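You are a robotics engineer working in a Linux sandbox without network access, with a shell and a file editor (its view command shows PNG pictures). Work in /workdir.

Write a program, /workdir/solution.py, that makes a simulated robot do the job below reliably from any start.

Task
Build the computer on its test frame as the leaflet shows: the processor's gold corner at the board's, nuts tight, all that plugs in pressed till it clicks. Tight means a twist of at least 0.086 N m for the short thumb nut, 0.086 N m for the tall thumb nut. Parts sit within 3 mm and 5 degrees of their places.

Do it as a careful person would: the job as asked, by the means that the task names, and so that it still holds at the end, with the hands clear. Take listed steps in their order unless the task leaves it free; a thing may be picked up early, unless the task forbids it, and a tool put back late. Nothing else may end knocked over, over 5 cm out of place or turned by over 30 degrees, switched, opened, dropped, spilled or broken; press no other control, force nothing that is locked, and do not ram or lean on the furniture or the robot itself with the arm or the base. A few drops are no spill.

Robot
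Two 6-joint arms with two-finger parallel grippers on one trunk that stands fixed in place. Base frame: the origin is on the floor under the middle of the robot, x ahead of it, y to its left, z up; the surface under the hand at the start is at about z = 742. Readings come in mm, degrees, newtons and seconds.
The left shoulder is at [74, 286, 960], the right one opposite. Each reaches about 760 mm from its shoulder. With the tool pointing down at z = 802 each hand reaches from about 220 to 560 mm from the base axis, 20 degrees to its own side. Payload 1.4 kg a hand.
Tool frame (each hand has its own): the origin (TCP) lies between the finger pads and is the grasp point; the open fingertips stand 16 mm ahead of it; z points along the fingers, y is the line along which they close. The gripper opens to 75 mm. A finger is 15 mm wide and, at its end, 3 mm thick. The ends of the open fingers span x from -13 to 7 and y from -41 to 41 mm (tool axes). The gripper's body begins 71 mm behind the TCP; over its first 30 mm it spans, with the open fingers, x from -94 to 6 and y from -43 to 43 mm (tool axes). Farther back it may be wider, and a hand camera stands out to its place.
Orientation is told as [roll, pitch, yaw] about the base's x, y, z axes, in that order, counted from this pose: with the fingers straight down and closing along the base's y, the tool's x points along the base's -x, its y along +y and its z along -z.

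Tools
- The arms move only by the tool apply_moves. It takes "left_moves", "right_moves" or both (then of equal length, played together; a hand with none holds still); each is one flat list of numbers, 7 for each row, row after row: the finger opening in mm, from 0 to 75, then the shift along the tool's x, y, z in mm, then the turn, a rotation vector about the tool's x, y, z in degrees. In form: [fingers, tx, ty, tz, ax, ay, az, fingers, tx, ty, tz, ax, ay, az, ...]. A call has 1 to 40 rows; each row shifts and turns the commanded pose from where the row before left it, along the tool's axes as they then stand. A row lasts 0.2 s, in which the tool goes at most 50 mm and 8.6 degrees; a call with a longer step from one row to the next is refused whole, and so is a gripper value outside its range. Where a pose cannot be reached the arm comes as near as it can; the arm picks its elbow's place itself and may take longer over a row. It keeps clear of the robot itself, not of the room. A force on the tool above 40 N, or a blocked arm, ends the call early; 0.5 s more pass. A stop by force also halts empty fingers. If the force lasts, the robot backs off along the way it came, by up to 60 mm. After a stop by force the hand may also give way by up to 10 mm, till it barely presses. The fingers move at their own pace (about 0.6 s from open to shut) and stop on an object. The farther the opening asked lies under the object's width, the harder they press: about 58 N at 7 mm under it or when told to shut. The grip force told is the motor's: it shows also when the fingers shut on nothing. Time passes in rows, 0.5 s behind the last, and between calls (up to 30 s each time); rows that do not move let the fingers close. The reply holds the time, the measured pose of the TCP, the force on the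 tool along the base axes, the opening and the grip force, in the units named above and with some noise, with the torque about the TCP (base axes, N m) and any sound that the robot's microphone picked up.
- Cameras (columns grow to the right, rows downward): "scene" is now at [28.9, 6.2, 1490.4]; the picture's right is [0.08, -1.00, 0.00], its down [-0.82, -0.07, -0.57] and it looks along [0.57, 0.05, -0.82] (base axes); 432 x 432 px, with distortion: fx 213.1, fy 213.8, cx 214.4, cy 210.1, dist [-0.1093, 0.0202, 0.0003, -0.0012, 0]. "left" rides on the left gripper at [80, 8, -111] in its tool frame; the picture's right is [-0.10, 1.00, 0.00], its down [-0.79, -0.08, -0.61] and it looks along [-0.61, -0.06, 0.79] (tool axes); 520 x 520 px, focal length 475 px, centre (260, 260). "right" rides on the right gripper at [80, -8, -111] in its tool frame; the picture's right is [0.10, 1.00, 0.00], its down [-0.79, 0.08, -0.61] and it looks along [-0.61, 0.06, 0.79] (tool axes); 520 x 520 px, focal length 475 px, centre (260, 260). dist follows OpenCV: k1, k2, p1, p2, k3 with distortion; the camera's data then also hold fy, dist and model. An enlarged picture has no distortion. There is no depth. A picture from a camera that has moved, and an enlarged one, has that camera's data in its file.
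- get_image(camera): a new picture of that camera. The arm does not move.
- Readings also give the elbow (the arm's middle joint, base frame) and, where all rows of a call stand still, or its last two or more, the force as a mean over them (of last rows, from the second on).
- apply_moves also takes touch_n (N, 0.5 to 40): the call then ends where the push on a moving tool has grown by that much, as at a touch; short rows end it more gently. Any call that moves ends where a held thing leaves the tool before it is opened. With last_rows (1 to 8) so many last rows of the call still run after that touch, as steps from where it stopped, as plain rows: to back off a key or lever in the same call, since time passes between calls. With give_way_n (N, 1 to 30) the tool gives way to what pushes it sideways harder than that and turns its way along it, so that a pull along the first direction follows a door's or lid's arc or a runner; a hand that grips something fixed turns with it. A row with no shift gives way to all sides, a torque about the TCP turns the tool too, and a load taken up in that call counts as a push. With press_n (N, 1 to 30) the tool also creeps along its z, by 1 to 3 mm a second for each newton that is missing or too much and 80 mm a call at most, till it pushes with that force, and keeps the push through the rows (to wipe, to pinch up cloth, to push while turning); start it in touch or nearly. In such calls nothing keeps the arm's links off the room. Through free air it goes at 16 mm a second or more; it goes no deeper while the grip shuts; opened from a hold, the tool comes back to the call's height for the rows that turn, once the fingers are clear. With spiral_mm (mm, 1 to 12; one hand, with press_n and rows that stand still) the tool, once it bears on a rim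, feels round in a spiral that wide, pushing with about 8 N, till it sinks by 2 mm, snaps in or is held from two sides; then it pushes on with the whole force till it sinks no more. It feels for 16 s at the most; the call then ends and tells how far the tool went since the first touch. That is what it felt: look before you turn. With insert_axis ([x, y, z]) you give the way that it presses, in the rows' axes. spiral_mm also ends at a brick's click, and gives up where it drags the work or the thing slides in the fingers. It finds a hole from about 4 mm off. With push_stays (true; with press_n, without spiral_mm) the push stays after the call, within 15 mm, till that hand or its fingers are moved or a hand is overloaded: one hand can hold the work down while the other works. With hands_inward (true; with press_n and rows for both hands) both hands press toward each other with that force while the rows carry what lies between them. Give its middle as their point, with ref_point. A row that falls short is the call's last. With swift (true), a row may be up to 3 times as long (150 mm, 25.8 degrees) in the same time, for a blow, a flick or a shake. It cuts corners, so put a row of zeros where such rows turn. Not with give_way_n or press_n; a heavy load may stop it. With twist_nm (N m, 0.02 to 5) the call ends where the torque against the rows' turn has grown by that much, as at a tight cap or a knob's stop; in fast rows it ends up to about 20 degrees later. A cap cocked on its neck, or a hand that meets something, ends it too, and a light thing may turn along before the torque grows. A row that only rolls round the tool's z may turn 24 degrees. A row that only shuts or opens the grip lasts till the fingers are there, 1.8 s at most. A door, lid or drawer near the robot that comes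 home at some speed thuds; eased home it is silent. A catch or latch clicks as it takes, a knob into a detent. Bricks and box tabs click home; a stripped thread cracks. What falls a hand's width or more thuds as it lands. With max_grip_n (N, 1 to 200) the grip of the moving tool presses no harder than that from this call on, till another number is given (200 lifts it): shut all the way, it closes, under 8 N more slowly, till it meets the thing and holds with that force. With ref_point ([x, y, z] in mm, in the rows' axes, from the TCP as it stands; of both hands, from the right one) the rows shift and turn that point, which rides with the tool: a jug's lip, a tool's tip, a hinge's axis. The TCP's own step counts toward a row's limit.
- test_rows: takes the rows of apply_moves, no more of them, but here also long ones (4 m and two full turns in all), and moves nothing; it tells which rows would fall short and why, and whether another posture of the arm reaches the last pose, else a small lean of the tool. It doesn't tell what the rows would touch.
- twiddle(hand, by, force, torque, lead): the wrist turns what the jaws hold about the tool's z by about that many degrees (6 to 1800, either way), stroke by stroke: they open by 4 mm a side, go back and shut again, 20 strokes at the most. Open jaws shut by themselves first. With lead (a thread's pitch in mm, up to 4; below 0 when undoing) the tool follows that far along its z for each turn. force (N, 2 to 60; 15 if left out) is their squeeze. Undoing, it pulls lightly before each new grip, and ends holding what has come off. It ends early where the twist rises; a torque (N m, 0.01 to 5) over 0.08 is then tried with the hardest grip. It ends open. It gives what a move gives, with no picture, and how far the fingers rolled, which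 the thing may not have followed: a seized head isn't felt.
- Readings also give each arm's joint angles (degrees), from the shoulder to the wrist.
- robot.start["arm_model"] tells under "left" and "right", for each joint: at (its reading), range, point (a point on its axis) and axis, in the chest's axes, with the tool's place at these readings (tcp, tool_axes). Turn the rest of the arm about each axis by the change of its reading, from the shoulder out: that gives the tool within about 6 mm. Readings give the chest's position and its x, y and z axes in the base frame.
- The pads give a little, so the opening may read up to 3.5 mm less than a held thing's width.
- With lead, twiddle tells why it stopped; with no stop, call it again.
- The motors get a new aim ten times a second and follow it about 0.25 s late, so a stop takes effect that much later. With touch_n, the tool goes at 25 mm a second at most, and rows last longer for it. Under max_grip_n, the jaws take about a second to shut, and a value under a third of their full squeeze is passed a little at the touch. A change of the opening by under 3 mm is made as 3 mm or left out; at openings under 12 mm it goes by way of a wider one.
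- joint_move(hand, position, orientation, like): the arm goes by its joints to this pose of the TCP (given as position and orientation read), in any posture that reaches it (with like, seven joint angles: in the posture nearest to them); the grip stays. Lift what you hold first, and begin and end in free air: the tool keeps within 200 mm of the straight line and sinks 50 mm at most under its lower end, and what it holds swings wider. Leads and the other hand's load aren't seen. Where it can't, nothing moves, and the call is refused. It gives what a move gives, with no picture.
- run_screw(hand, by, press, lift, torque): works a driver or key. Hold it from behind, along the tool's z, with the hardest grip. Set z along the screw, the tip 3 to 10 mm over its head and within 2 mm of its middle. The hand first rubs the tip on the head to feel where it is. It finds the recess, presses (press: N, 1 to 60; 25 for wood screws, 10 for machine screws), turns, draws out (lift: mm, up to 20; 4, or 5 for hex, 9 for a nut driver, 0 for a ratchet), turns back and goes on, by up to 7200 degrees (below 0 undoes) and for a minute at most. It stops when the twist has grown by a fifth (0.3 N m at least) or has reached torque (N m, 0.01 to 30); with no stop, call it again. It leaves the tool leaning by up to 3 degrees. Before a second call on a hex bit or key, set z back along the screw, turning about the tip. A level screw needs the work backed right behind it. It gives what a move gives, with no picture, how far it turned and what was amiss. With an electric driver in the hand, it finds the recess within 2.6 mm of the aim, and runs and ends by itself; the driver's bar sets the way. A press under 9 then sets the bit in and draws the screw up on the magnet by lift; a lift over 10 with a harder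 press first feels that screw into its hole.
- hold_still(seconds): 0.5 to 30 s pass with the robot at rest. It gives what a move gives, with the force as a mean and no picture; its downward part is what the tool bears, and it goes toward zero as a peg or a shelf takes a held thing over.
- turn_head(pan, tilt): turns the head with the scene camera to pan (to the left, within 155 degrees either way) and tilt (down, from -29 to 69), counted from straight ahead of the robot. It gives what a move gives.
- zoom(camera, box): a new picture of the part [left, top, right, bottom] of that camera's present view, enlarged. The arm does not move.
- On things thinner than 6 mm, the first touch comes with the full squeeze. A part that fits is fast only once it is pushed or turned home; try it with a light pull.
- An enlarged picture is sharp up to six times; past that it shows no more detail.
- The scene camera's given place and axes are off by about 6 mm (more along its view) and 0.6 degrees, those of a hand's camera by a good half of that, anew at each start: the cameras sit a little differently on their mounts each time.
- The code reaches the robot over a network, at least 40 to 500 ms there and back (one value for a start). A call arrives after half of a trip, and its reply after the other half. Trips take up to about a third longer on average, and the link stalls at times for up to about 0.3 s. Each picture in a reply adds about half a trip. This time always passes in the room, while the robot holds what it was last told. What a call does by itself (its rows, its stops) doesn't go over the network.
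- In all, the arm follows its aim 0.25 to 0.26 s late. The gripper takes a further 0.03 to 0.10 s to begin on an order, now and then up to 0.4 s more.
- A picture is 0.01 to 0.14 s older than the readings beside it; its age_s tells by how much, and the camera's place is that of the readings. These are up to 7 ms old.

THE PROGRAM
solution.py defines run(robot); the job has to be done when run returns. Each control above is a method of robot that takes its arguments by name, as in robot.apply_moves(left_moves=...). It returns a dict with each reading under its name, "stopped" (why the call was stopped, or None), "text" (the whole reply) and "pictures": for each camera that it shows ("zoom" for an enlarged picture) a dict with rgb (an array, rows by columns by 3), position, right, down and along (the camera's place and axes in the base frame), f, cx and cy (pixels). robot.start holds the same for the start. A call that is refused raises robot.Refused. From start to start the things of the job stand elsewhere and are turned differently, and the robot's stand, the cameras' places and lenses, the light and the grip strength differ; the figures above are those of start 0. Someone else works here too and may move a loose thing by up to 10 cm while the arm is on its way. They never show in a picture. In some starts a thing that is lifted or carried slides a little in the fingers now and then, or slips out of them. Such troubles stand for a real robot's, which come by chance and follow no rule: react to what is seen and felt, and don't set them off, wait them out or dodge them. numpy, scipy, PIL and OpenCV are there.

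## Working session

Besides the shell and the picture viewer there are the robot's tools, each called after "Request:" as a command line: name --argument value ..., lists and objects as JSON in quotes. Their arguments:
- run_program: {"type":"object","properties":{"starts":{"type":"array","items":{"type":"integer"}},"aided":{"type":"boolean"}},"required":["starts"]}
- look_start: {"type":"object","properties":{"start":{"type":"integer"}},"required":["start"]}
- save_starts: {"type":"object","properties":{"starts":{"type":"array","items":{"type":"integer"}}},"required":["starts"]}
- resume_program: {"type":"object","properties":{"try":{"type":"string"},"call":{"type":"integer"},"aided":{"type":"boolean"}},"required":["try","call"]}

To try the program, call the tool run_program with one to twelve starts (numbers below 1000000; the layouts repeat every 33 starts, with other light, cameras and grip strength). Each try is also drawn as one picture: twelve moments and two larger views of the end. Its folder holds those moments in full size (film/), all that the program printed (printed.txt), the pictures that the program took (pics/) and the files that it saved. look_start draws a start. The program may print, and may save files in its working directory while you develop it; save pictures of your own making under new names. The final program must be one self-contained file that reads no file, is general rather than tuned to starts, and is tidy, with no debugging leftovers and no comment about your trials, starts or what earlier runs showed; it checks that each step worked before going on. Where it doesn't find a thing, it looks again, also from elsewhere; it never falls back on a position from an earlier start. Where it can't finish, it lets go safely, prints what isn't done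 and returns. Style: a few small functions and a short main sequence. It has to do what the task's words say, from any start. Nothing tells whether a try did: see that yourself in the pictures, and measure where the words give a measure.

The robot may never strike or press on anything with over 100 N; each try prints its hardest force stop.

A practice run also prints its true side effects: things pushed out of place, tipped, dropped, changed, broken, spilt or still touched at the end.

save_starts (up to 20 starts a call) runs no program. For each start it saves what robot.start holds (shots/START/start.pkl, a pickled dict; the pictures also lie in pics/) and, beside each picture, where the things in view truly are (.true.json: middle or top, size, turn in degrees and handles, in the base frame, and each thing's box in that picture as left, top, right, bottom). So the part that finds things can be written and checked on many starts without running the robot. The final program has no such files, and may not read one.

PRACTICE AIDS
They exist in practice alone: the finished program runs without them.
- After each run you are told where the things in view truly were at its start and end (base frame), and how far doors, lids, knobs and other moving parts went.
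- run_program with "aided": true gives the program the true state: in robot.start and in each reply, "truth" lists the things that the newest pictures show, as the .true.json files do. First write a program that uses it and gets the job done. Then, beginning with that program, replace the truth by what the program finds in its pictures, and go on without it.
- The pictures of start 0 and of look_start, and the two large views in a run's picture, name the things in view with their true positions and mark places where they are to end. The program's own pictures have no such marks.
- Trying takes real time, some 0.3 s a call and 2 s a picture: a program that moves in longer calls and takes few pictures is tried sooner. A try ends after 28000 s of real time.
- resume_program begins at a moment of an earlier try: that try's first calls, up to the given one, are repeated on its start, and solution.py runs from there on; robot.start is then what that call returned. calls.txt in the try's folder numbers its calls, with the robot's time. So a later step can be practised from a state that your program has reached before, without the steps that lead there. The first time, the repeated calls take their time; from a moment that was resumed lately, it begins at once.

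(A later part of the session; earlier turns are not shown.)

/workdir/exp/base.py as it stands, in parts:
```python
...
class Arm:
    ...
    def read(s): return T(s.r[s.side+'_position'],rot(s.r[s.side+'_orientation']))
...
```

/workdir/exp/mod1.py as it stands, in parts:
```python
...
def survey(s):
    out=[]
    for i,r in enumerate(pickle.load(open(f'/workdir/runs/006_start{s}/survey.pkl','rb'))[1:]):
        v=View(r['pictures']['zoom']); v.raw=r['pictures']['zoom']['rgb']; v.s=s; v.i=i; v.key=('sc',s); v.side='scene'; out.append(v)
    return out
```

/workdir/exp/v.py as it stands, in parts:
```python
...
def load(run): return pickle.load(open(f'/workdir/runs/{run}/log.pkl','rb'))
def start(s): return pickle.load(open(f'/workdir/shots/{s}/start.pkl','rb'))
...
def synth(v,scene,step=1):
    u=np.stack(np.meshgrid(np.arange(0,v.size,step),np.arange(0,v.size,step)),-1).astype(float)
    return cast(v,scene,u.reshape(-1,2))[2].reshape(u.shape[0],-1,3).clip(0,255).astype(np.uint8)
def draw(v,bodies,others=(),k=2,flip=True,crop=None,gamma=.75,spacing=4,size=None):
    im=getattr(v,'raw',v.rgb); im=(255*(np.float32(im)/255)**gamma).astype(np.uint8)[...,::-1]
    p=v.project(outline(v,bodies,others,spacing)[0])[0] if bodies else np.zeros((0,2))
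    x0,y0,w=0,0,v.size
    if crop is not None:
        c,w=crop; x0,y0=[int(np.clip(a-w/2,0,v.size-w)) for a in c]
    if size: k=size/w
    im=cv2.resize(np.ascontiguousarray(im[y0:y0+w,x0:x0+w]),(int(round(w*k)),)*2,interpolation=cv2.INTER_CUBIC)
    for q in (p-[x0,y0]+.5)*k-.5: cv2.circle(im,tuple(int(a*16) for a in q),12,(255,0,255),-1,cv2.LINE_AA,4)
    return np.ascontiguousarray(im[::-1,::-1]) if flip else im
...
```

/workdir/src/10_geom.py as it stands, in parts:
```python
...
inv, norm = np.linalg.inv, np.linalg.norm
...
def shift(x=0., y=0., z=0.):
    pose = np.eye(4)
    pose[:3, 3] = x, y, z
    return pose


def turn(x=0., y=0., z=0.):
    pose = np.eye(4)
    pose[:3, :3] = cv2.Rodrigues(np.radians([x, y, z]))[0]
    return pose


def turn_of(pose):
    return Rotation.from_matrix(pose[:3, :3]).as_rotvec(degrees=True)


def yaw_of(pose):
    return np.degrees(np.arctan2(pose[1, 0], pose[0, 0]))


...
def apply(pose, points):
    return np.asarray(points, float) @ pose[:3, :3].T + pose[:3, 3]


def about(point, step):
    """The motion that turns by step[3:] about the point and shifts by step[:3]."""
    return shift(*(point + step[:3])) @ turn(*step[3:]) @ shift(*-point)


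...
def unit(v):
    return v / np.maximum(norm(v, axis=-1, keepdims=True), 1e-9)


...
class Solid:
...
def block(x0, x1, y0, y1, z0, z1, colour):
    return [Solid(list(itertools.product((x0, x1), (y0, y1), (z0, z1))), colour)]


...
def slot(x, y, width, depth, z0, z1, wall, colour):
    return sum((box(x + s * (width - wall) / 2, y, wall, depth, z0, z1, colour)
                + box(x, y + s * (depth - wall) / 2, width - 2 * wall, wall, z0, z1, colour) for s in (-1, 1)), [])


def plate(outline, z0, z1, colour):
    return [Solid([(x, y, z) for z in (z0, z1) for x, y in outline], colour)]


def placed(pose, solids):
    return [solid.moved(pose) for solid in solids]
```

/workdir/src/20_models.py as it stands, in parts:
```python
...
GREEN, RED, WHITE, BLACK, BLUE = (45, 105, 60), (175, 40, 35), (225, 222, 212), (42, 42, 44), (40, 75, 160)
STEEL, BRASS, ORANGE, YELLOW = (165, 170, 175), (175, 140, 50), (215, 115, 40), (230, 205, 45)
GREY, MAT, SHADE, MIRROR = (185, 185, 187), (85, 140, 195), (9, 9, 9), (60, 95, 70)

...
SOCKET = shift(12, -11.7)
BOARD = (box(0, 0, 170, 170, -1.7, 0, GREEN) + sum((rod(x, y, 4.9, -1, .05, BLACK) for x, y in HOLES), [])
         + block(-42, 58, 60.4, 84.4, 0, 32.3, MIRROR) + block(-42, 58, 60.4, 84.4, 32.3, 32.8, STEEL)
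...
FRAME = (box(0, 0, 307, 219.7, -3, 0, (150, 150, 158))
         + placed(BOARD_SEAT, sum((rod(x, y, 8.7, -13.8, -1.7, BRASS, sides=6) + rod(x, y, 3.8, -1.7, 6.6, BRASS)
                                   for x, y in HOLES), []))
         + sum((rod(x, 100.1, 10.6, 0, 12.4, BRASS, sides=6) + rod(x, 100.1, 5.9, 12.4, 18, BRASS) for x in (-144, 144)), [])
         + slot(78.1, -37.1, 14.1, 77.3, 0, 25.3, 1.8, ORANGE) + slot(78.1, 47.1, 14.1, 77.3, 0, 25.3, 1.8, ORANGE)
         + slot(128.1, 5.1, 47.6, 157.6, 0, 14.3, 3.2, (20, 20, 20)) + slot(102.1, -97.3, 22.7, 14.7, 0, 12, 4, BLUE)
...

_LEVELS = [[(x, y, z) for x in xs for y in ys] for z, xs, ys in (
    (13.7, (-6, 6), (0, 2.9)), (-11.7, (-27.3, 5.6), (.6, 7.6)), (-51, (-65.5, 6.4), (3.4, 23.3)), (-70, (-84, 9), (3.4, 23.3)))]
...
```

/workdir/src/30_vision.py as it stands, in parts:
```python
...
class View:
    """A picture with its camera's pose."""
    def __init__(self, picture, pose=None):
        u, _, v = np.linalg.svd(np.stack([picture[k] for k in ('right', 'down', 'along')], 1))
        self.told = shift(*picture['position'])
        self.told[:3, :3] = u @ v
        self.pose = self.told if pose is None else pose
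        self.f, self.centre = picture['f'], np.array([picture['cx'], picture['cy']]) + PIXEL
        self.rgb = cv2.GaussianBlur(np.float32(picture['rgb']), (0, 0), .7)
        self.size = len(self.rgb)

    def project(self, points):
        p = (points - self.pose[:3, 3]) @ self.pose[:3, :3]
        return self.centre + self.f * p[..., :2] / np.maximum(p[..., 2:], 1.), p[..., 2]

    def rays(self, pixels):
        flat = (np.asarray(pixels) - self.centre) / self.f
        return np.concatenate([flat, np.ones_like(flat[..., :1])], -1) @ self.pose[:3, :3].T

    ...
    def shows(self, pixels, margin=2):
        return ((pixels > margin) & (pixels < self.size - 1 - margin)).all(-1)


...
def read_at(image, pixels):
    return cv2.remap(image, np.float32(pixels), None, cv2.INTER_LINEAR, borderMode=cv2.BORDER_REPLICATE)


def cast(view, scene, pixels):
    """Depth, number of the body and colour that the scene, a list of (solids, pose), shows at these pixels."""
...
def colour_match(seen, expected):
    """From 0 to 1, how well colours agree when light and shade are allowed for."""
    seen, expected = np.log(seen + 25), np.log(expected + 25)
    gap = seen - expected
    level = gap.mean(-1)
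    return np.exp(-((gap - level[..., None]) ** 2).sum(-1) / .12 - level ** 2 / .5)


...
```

View /tmp/m.png

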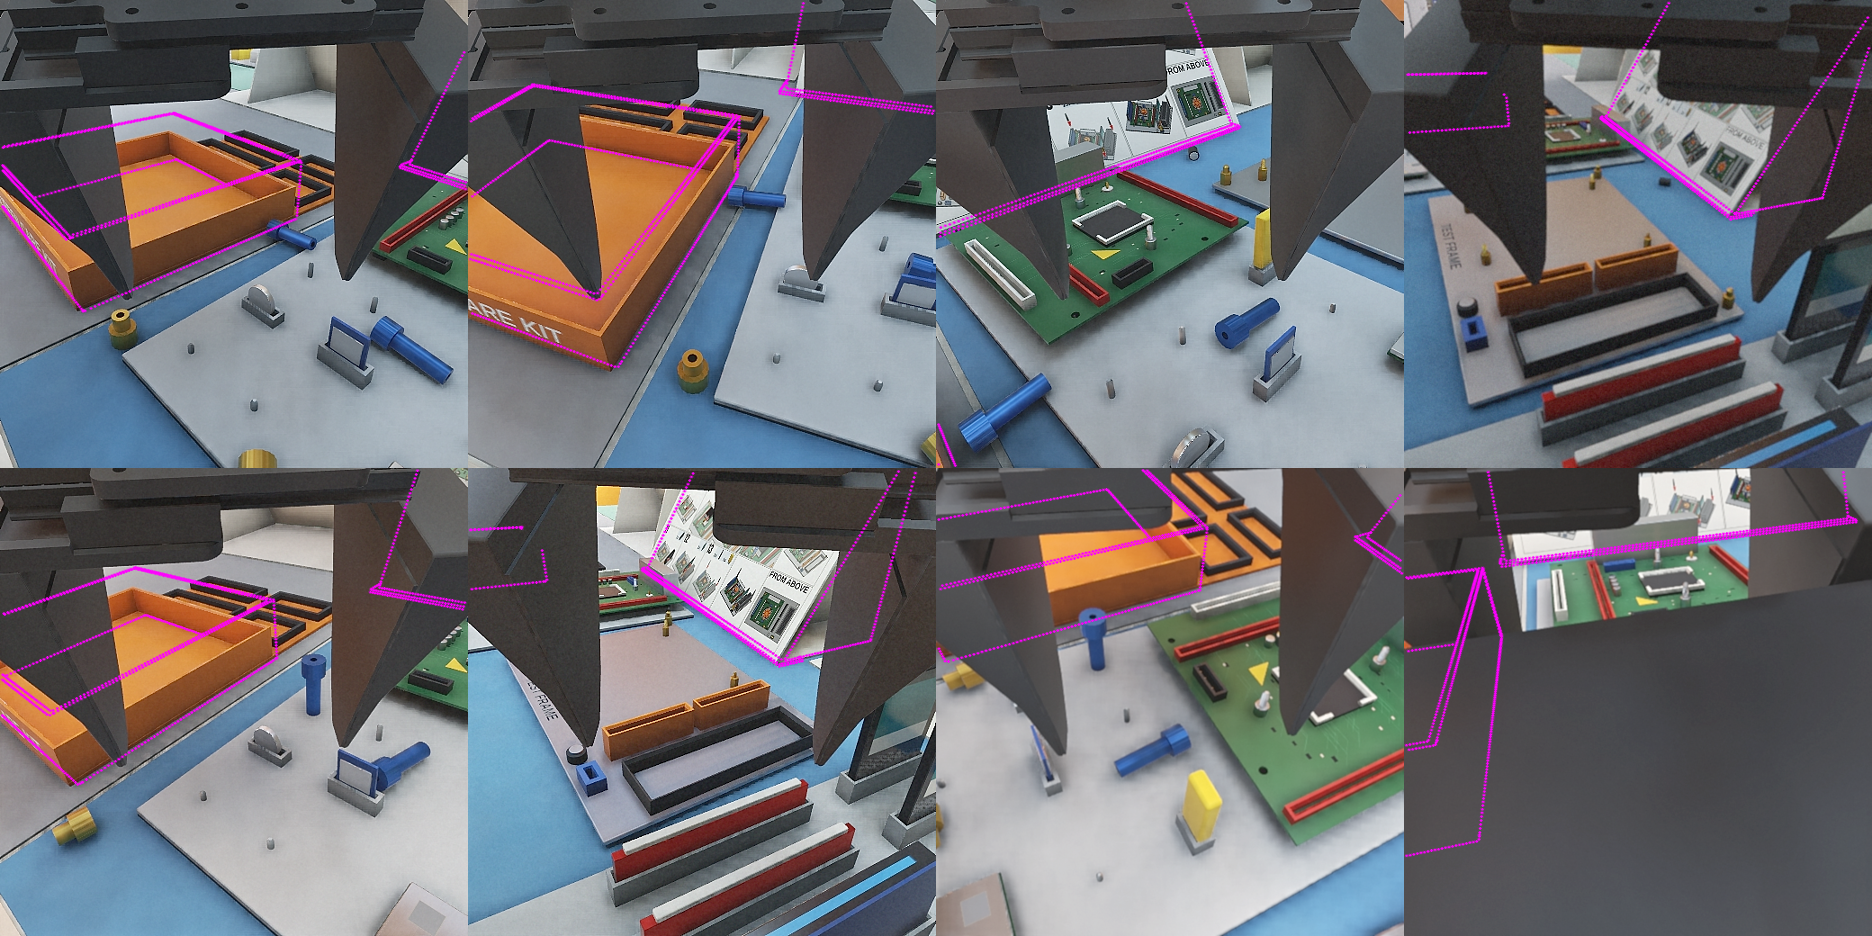

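```bash
cd /workdir
python - <<'E'
s=open('src/20_models.py').read()
s=s.replace("GREY, MAT, SHADE, MIRROR = (185, 185, 187), (85, 140, 195), (9, 9, 9), (60, 95, 70)",
"GREY, MAT, SHADE, MIRROR = (185, 185, 187), (85, 140, 185), (9, 9, 9), (60, 95, 70)\nDARK, COPPER, ZINC, TEAL, NAVY = (62, 64, 70), (205, 135, 60), (150, 152, 155), (65, 130, 135), (45, 60, 120)")
a=s.index('_LEVELS =')
new='''
def tray(x0, x1, y0, y1):
    return block(x0, x1, y0, y1, -3, 0, GREY) + block(x0 + 1, x1 - 1, y0 + 1, y1 - 1, -6, -3, BLACK)


LEFT_TRAY = (tray(-100, 100, -260, 80) + rod(55, -172, 3, 0, 4.6, ZINC, sides=8) + box(55, -230, 24, 24, 0, 8, ZINC)
             + sum((rod(x, -125, 3.6, 0, 10.6, ZINC, sides=8) + rod(x, -230, 3.6, 0, 4.7, ZINC, sides=8) for x in (-75, -25)), [])
             + slot(55, -122, 19, 11.5, 0, 11, 2, ZINC) + slot(-10, -178, 29, 8, 0, 10.6, 2, ZINC)
             + slot(-70, -178, 27, 10.2, 0, 7, 2, ZINC))
RIGHT_TRAY = (tray(-20, 190, -175, 195) + slot(90, 0, 21.5, 137, 0, 24, 2, ZINC)
              + sum((slot(x, 0, 12.8, 139.8, 0, 18, 2, ZINC) + slot(x * 45 / 42, 145, 13.9, 77, 0, 20, 2, ZINC) for x in (0, 42)), []))

# The mat in the base's axes, from its front left corner, and the room to keep out of beside and behind it.
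TABLE_TOP, MAT_WIDTH, MAT_DEPTH = 742, 821, 448
TABLE = (block(0, 600, -MAT_WIDTH, 0, -20, 0, MAT) + block(0, 600, 0, 400, -20, 0, (140, 140, 150))
         + block(62, 400, 20, 400, 0, 33, ORANGE) + block(MAT_DEPTH + 39, 650, -MAT_WIDTH, 400, 0, 200, WHITE)
         + [Solid([(MAT_DEPTH + x, y, z) for y in (-415, 30) for x, z in ((0, 0), (120, 0), (120, 200))], WHITE)])

'''
s=s[:a]+new.lstrip('\n').join(['\n',''])+s[a:]
open('src/20_models.py','w').write(s)
E
cat > src/25_parts.py <<'E'


class Kind:
    """A kind of part, with its origin under its middle.

    folds: how many turns about its z leave it as it is. pinches: where it can be taken, as (point, closing axis, width).
    rests: the poses in which it can lie on a level top. entry: how far above its seat it first touches."""

    def __init__(self, name, solids, folds, pinches, rests, entry):
        self.name, self.solids, self.pinches, self.entry = name, solids, pinches, entry
        self.turns = np.array([turn(z=a) for a in np.arange(folds) * 360 / folds])
        self.points = np.concatenate([solid.points for solid in solids])
        self.middle = (self.points.min(0) + self.points.max(0)) / 2
        self.rests = [shift(*-apply(rest, self.middle)[:2], -apply(rest, self.points)[:, 2].min()) @ rest for rest in rests]


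def nut(name, height, lean, colour):
    solids = rod(0, 0, 10, 0, height - 11, colour) + rod(0, 0, 16, height - 11, height, colour) + rod(0, 0, 4.6, -.1, height + .1, BLACK)
    pinches = [((0, 0, height - 5), Y, 16)] + [((0, 0, z), Y, 10) for z in (4, 21) if z < height - 11]
    return Kind(name, solids, 24, pinches, [UP, turn(y=90 - lean), OVER], 6)


UP, OVER, FLAT, FLIPPED = turn(), turn(y=180), turn(y=90), turn(y=-90)
BOARD = Kind('main board', BOARD_SHAPE, 1, [((8, 72.4, 22), Y, 24), ((12, -11.7, 3.2), Y, 44.7), ((12, 3.4, 3.2), X, 44.7)], [UP], 6.6)
SHORT_NUT, TALL_NUT = nut('short thumb nut', 20, 0, BRASS), nut('tall thumb nut', 42, 5, BLUE)
PROCESSOR = Kind('processor', box(0, 0, 37.6, 37.6, 0, 1, GREEN) + box(0, 0, 36, 36, 1, 4, GREY) + box(7, 7, 10.2, 10.2, 4, 4.1, (115, 115, 118))
                 + plate([(-17, -17), (-17, -2.8), (-2.8, -17)], 4, 4.1, YELLOW),
                 1, [((0, 0, 2.5), X, 37), ((0, 0, 2.5), Y, 37)], [UP, OVER], 2.6)
BEEPER = Kind('beeper', rod(0, 0, 12, 0, 16, BLACK) + rod(0, 0, 9, 16, 16.1, WHITE), 24, [((0, 0, 10), Y, 12)], [UP, FLAT, OVER], 5.2)
CARD = Kind('wireless card', box(0, 0, 1.7, 22, 0, 28, BLUE) + box(0, 0, 3.3, 18, 10.7, 23.8, GREY),
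            2, [((0, 0, 20), X, 3.3), ((0, 0, 20), Y, 22)], [FLAT], 6)
CELL = Kind('coin cell', placed(shift(z=10) @ turn(y=90), rod(0, 0, 20, -1.6, 1.6, GREY, sides=20)),
            2, [((0, 0, 14), X, 3.2), ((0, 0, 10), Y, 20)], [FLAT], 6)
MEMORY = Kind('memory module', box(0, 0, 1.3, 132.2, 0, 7, BRASS) + box(0, 0, 5.9, 132.2, 7, 34, RED) + box(0, 0, 5.9, 120, 34, 37, WHITE),
              2, [((0, y, 28), X, 5.9) for y in (0, -45, 45)] + [((0, y, 18.5), Z, 37) for y in (-40, 40)], [FLAT], 5)
COOLER = Kind('finned cooler', box(0, 0, 15.8, 105.7, 0, 2.2, COPPER) + box(0, 0, 58, 58, 3, 27.7, ZINC)
              + sum((rod(0, 45 * s, 5.5, 0, 2.3, DARK) + rod(25 * s, 25 * s, 3, 27.7, 34.5, GREY, sides=8) for s in (-1, 1)), []),
              2, [((0, 0, 17), X, 58), ((0, 0, 17), Y, 58)], [UP, FLAT], 9.7)
FAN = Kind('cooler fan', box(0, 0, 60, 60, 0, 15, BLACK) + rod(0, 0, 54, -.05, 15.05, (150, 80, 35), sides=20) + rod(0, 0, 25, 1, 15.1, ORANGE)
           + sum((rod(x, y, 5, -.1, 15.1, SHADE, sides=8) for x in (-25.2, 25.2) for y in (-25.2, 25.2)), []),
           4, [((0, 0, 8), X, 60)], [UP, FLAT], 6.8)
GRAPHICS = Kind('graphics card', block(5.7, 7.5, -65.2, 65.2, 8, 69, NAVY) + block(-7, 5.7, -60.3, 60.3, 10, 66.6, DARK)
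                + box(-.75, 0, 4.2, 99, 66.6, 66.7, (100, 180, 235)),
                1, [((.25, y, 56), X, 14.5) for y in (0, -40, 40)], [FLAT, FLIPPED], 7)
SUPPLY = Kind('power supply', box(0, 0, 40, 150, 0, 81, DARK), 2, [((0, y, 66), X, 40) for y in (0, -45, 45)], [UP, FLAT], 14.3)
DRIVE = Kind('solid state drive', box(0, 0, 6.8, 70, 0, 100, BLACK) + box(0, 0, 7, 57, 41, 55, GREY) + box(0, 0, 7, 57, 55, 92, TEAL),
             2, [((0, 0, z), X, 7) for z in (86, 50)] + [((0, 0, 60), Y, 70)], [FLAT], 25.3)
AERIAL = Kind('aerial', rod(0, 0, 12, 0, 21, BLACK) + rod(0, 0, 12, 21, 108, BLACK, 7.6),
              24, [((0, 0, z), Y, 13 - z / 20) for z in (95, 65, 35)], [turn(y=91)], 5.6)
STICK = Kind('boot stick', box(0, 0, 4.5, 12, 0, 13, STEEL) + box(0, 0, 8, 17.3, 13, 50, YELLOW),
             2, [((0, 0, z), axis, width) for z in (41, 22) for axis, width in ((X, 8), (Y, 17.3))], [FLAT], 10)

# Where the parts stand on the trays.
LEFT_HOMES = [(BOARD, shift(z=15.7)), (PROCESSOR, shift(55, -230, 8) @ turn(z=90)), (STICK, shift(55, -122) @ turn(z=90)),
              (CARD, shift(-10, -178) @ turn(z=90)), (CELL, shift(-70, -178) @ turn(z=90))]
RIGHT_HOMES = [(MEMORY, shift()), (MEMORY, shift(42)), (GRAPHICS, shift(90)), (DRIVE, shift(0, 145)), (DRIVE, shift(45, 145)),
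               (AERIAL, shift(105, 160)), (AERIAL, shift(160, 160))]
E
sed -i 's/^BOARD = (box/BOARD_SHAPE = (box/' src/20_models.py
python - <<'E'
s=open('/workdir/src/30_vision.py').read()
s=s.replace("        self.size = len(self.rgb)\n","        self.size = np.array(self.rgb.shape[1::-1])\n")
open('/workdir/src/30_vision.py','w').write(s)
s=open('/workdir/exp/v.py').read()
s=s.replace("np.arange(0,v.size,step),np.arange(0,v.size,step)","np.arange(0,v.size[0],step),np.arange(0,v.size[1],step)")
s=s.replace("x0,y0,w=0,0,v.size\n","x0,y0,w=0,0,int(v.size[0])\n").replace("x0,y0=[int(np.clip(a-w/2,0,v.size-w)) for a in c]","x0,y0=[int(np.clip(a-w/2,0,n-w)) for a,n in zip(c,v.size)]")
s=s.replace("im=cv2.resize(np.ascontiguousarray(im[y0:y0+w,x0:x0+w]),(int(round(w*k)),)*2,interpolation=cv2.INTER_CUBIC)","im=np.ascontiguousarray(im[y0:y0+w,x0:x0+w]); im=cv2.resize(im,(int(round(im.shape[1]*k)),int(round(im.shape[0]*k))),interpolation=cv2.INTER_CUBIC)")
open('/workdir/exp/v.py','w').write(s)
E
python -c "
exec(open('exp/v.py').read()); print(SHORT_NUT.rests[1]); p=start(0)['pictures']['scene']; print({k:v for k,v in p.items() if k!='rgb'}); z=pickle.load(open('runs/006_start0/survey.pkl','rb')); print({k:v for k,v in z[1]['pictures']['zoom'].items() if k!='rgb'}); print(z[0].keys(), z[0]['pictures'].keys())"
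```

```text
[[  0.   0.   1. -10.]
 [  0.   1.   0.   0.]
 [ -1.   0.   0.   8.]
 [  0.   0.   0.   1.]]
{'position': array([  28.9,    6.2, 1490.4]), 'right': array([ 0.08, -1.  ,  0.  ]), 'down': array([-0.82, -0.07, -0.57]), 'along': array([ 0.57,  0.05, -0.82]), 'f': 213.1, 'cx': 214.4, 'cy': 210.1, 'fy': 213.8, 'dist': array([-0.11,  0.02,  0.  , -0.  ,  0.  ]), 'model': 'radial', 'age_s': 0.127}
{'position': array([  23.5,   -0. , 1484.4]), 'right': array([-0., -1.,  0.]), 'down': array([-0.87,  0.  , -0.5 ]), 'along': array([ 0.5 , -0.  , -0.87]), 'f': 982.6, 'cx': 727.0, 'cy': 302.8, 'age_s': 0.11}
dict_keys(['stopped', 'text', 'taken', 'truth', 'pictures']) dict_keys(['scene'])
```

```bash
cd /workdir; cat > src/55_search.py <<'E'


# ---------------------------------------------------------------- searching for things whose place is not known

def mosaic(pictures, pose):
    """One view made of enlarged pictures of one camera."""
    views = [View(picture, np.eye(4)) for picture in pictures]
    corners = np.concatenate([view.rays([(0, 0), view.size - 1])[:, :2] for view in views]) * views[0].f
    low, high = corners.min(0), corners.max(0)
    grid = np.stack(np.meshgrid(*map(np.arange, low, high)), -1) / views[0].f
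    rgb = np.zeros((*grid.shape[:2], 3), np.uint8)
    for view, picture in zip(views, pictures):
        pixels = view.centre + view.f * grid
        rgb[view.shows(pixels, 0)] = read_at(picture['rgb'], pixels)[view.shows(pixels, 0)]
    return View({**pictures[0], 'rgb': rgb, 'cx': -low[0] - PIXEL, 'cy': -low[1] - PIXEL}, pose)


def find_mat(view):
    """The pose of the mat's front left corner."""
    points = np.stack(np.meshgrid(np.arange(100, 800, 2.), np.arange(-800, 800, 2.), TABLE_TOP, indexing='ij'), -1)[:, :, 0]
    red, green, blue = np.moveaxis(read_at(view.rgb, view.project(points)[0]), 2, 0)
    mask = cv2.morphologyEx(np.uint8((blue > 1.35 * red + 5) & (green > 1.2 * red)), cv2.MORPH_OPEN, np.ones((2, 2)))
    front = np.flatnonzero(mask.sum(1) > 60)[0]
    filled = mask[front:front + MAT_DEPTH // 2].sum(0) > 12
    right = np.convolve(2. * filled - 1 + filled, np.ones(MAT_WIDTH // 2), 'valid').argmax()
    return shift(points[front, 0, 0], points[0, right, 1] + MAT_WIDTH, TABLE_TOP)


def skin(solids):
    """Points on a shape's surface, their normals times their weights, and their colours."""
    random, found = np.random.default_rng(0), []
    for solid in solids:
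        hull = ConvexHull(solid.points)
        corners = solid.points[hull.simplices]
        area = np.cumsum(norm(np.cross(corners[:, 1] - corners[:, 0], corners[:, 2] - corners[:, 0]), axis=1) / 2)
        count = int(area[-1] ** .5 * min(2.5, 8 / len(solids) + .3)) + 1
        face = np.searchsorted(area, (np.arange(count) + .5) / count * area[-1])
        points = (random.dirichlet(np.ones(3), count)[..., None] * corners[face]).sum(1)
        found.append(np.c_[points, hull.equations[face, :3], np.tile([area[-1] / count, *solid.colour], (count, 1))])
    found = np.concatenate(found)
    found = found[distance_to(solids, found[:, :3] + .03 * found[:, 3:6]) > 0]
    colours, which = np.unique(found[:, 7:], axis=0, return_inverse=True)
    weights = found[:, 6] / np.bincount(which, found[:, 6])[which] ** .6
    return found[:, :3], found[:, 3:6] * weights[:, None], colours[which]


class Evidence:
    """Tells how much better than the known scene a shape in some pose explains a view's colours."""

    def __init__(self, view, scene):
        self.view, self.gains = view, {}
        pixels = np.stack(np.meshgrid(*(np.arange(0., n, 2) for n in view.size)), -1)
        self.depth, owner, colour = (v.reshape(*pixels.shape[:2], *v.shape[1:]) for v in cast(view, scene, pixels.reshape(-1, 2)))
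        seen = view.rgb[::2, ::2]
        light = (colour.sum(2) > 300) & (colour[..., 2] > 150) & (seen.sum(2) > 0)
        self.seen = seen * np.median(colour[light].sum(1) / seen[light].sum(1)) if light.sum() > 99 else seen
        self.explained = np.where((owner < 0) | (seen.sum(2) == 0), 1, colour_match(self.seen, colour))

    def gain(self, colour):
        if tuple(colour) not in self.gains:
            self.gains[tuple(colour)] = np.float32(colour_match(self.seen, colour * .9) - self.explained)
        return self.gains[tuple(colour)]

    def score(self, surface, pose, places):
        """The weighted gain and the weight in sight, for the surface in this pose shifted to each of the places."""
        points, normals, colours = surface
        weights = normals @ pose[:3, :3].T @ unit(self.view.pose[:3, 3] - places.mean(0) - pose[:3, 3])
        gained, weighed = np.zeros((2, len(places)))
        for colour in np.unique(colours[weights > 0], axis=0):
            chosen = (colours == colour).all(1) & (weights > 0)
            pixels, depth = self.view.project(places[:, None] + apply(pose, points[chosen]))
            u, v = np.moveaxis(np.int32(np.clip(pixels / 2 + .5, 0, np.array(self.depth.shape[::-1]) - 1)), 2, 0)
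            seen = self.view.shows(pixels) & (depth < self.depth[v, u] + 4)
            gained += (self.gain(colour)[v, u] * seen) @ weights[chosen]
            weighed += (.4 + .6 * seen) @ weights[chosen]
        return np.array([gained, weighed])


def seek(evidence, scene, solids, poses, places, doubt, tries=6):
    """Tries the shape in each pose at each place and fits the likeliest to the edges. Gives (merit, pose), best first."""
    surface = skin(solids)

    def merit(pose, places):
        gained, weighed = sum(e.score(surface, pose, places) for e in evidence)
        return gained / np.maximum(weighed, 1e-6)

    table, found = np.array([merit(pose, places) for pose in poses]), []
    for _ in range(tries):
        best, place = np.unravel_index(table.argmax(), table.shape)
        alike = np.array([norm(turn_of(pose @ inv(poses[best]))) < 50 for pose in poses])
        table[np.ix_(alike, norm(places - places[place], axis=1) < 3 * doubt[0])] = -1
        pose, spread, supports = shift(*places[place]) @ poses[best], np.diag(np.square(doubt)), []
        for view in [e.view for e in evidence]:
            pivot = apply(pose, surface[0].mean(0))
            motion, information, support = fit(view, [(solids, pose)], scene, pivot, spread, (9, 6, 4, 3), None, 3.)
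            pose, spread = about(pivot, motion) @ pose, inv(information)
            supports += list(support)
        found.append((merit(pose, np.zeros((1, 3)))[0] * sum(supports) / (len(supports) + 5), pose))
    return sorted(found, key=lambda f: -f[0])


def grid(x0, x1, y0, y1, step, z=0.):
    return np.stack(np.meshgrid(np.arange(x0, x1, step), np.arange(y0, y1, step), z), -1).reshape(-1, 3)
E
python - <<'E'
s=open('/workdir/src/10_geom.py').read()
s=s.replace('''def placed(pose, solids):''','''def distance_to(solids, points):
    """How far the points are from a shape, at least; negative inside it."""
    return np.min([(points @ s.planes[:, :3].T + s.planes[:, 3]).max(-1) for s in solids], 0)


def placed(pose, solids):''')
open('/workdir/src/10_geom.py','w').write(s)
s=open('/workdir/src/20_models.py').read()
s=s.replace("_LEVELS =","CHEST = block(0, 168, -420, 420, 795, 852, DARK)\n_LEVELS =",1)
open('/workdir/src/20_models.py','w').write(s)
E
cat > /tmp/a.py <<'E'
exec(open('exp/v.py').read())
def truth(s):
    out={}
    for n in('scene','left','right'):
        for t in json.load(open(f'/workdir/shots/{s}/pics/000_{n}.true.json'))['things']: out.setdefault(t['name'],[]).append(t)
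    return out
SC=pickle.load(open('exp/scam.pkl','rb'))
for s in map(int,sys.argv[1:]):
    t0=time.time()
    pics=[r['pictures']['zoom'] for r in pickle.load(open(f'/workdir/runs/006_start{s}/survey.pkl','rb'))[1:]]
    v=mosaic(pics,View(pics[0]).told); M=find_mat(v); scene=[(TABLE,M),(CHEST,np.eye(4))]; x,y=M[:2,3]
    out=[]
    for name,solids,yaws,reg in(('left',LEFT_TRAY+placed(LEFT_HOMES[0][1],BOARD.solids),range(-105,-74,5),(x+200,x+420,y-220,y-40,8,748)),
        ('right',RIGHT_TRAY+sum((placed(p,k.solids) for k,p in RIGHT_HOMES),[]),range(-105,-74,3),(x+120,x+340,y-720,y-520,6,748)),
        ('frame',FRAME,range(0,360,5),(x+100,x+380,y-560,y-260,10,749))):
        e=Evidence(v,scene); t1=time.time(); f=seek([e],scene,solids,[turn(z=a) for a in yaws],grid(*reg),(8,8,4,.5,.5,4),3); scene.append((solids,f[0][1]))
        out.append('%s %s %s %.0f (%.1fs)'%(name,np.array([a for a,_ in f]),f[0][1][:3,3].round(),yaw_of(f[0][1]),time.time()-t1))
    tr=truth(s); print(s,v.size,M[:2,3],'|'.join(out),'true',tr['main board'][0]['centre'][:2],tr['test frame'][0]['centre'][:2],tr['test frame'][0]['yaw'],'%.1f'%(time.time()-t0),flush=True)
E
python /tmp/a.py 0 1 2 3 4 5 & python /tmp/a.py 6 7 8 9 10 11; wait
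```

```text
0 [1559  852] [206. 425.] left [0.19 0.06 0.02] [534. 304. 752.] -87 (0.9s)|right [0.11 0.07 0.02] [ 437. -189.  747.] -91 (1.6s)|frame [0.23 0.04 0.01] [437.  11. 749.] -88 (2.4s) true [531.0, 303.0] [434.0, 8.0] -88.0 8.2
6 [1562  851] [208. 331.] left [0.31 0.03 0.03] [517. 212. 754.] -88 (0.9s)|right [0.21 0.1  0.05] [ 428. -285.  752.] -90 (1.7s)|frame [0.34 0.08 0.04] [ 464. -131.  754.] -1 (2.4s) true [515.0, 203.0] [462.0, -139.0] -1.0 8.6
1 [1557  854] [208. 367.] left [0.25 0.04 0.03] [512. 250. 752.] -90 (0.9s)|right [0.17 0.07 0.06] [ 436. -197.  751.] -82 (1.6s)|frame [0.25 0.05 0.03] [460.  -4. 754.] 3 (2.4s) true [510.0, 252.0] [458.0, -1.0] 3.0 8.5
7 [1556  854] [264. 425.] left [0.24 0.09 0.03] [584. 282. 755.] -91 (0.9s)|right [0.22 0.19 0.04] [ 481. -191.  751.] -91 (1.6s)|frame [0.3  0.05 0.05] [562.   8. 754.] -90 (2.3s) true [576.0, 278.0] [552.0, 3.0] -90.0 8.2
2 [1556  853] [186. 433.] left [0.27 0.05 0.03] [422. 320. 743.] -91 (0.9s)|right [0.21 0.12 0.04] [ 372. -185.  742.] -90 (1.6s)|frame [0.25 0.04 0.04] [426.  25. 742.] 84 (2.3s) true [428.0, 312.0] [429.0, 19.0] 83.0 8.6
8 [1566  848] [252. 369.] left [0.28 0.07 0.03] [577. 264. 738.] -88 (0.9s)|right [0.12 0.06 0.03] [ 492. -225.  743.] -93 (1.7s)|frame [0.17 0.05 0.02] [444. -22. 744.] -6 (2.4s) true [573.0, 269.0] [448.0, -21.0] -5.0 8.8
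3 [1564  849] [258. 309.] left [0.3  0.09 0.04] [575. 195. 748.] -95 (0.9s)|right [0.2 0.1 0.1] [ 480. -304.  750.] -91 (1.8s)|frame [0.26 0.04 0.03] [ 555. -103.  750.] -86 (2.7s) true [569.0, 205.0] [549.0, -93.0] -86.0 8.8
9 [1558  853] [290. 421.] left [0.23 0.07 0.04] [605. 290. 738.] -91 (1.0s)|right [0.16 0.04 0.03] [ 516. -193.  742.] -89 (1.6s)|frame [0.2  0.06 0.03] [502.   2. 743.] -91 (2.4s) true [618.0, 293.0] [512.0, 2.0] -92.0 8.8
4 [1566  848] [308. 421.] left [0.22 0.08 0.07] [641. 287. 742.] -91 (1.0s)|right [0.18 0.05 0.04] [ 551. -191.  745.] -90 (1.6s)|frame [0.24 0.04 0.02] [589.  10. 742.] -86 (2.5s) true [636.0, 289.0] [582.0, 9.0] -86.0 9.0
10 [1558  852] [302. 569.] left [0.24 0.07 0.06] [616. 428. 748.] -89 (0.9s)|right [0.18 0.04 0.04] [524. -48. 748.] -90 (1.6s)|frame [0.24 0.03 0.01] [558. 149. 749.] -88 (2.3s) true [618.0, 433.0] [558.0, 152.0] -88.0 8.8
11 [1560  852] [304. 377.] left [0.31 0.11 0.04] [620. 273. 746.] -88 (0.8s)|right [0.22 0.08 0.05] [ 525. -244.  745.] -90 (1.6s)|frame [0.31 0.07 0.06] [561. -45. 745.] -92 (2.3s) true [617.0, 275.0] [558.0, -45.0] -91.0 8.2
5 [1560  853] [250. 329.] left [0.27 0.08 0.03] [568. 197. 748.] -91 (0.9s)|right [0.16 0.07 0.03] [ 488. -273.  746.] -90 (1.7s)|frame [0.2  0.03 0.02] [547. -76. 746.] -91 (2.4s) true [572.0, 195.0] [549.0, -79.0] -91.0 8.7
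```

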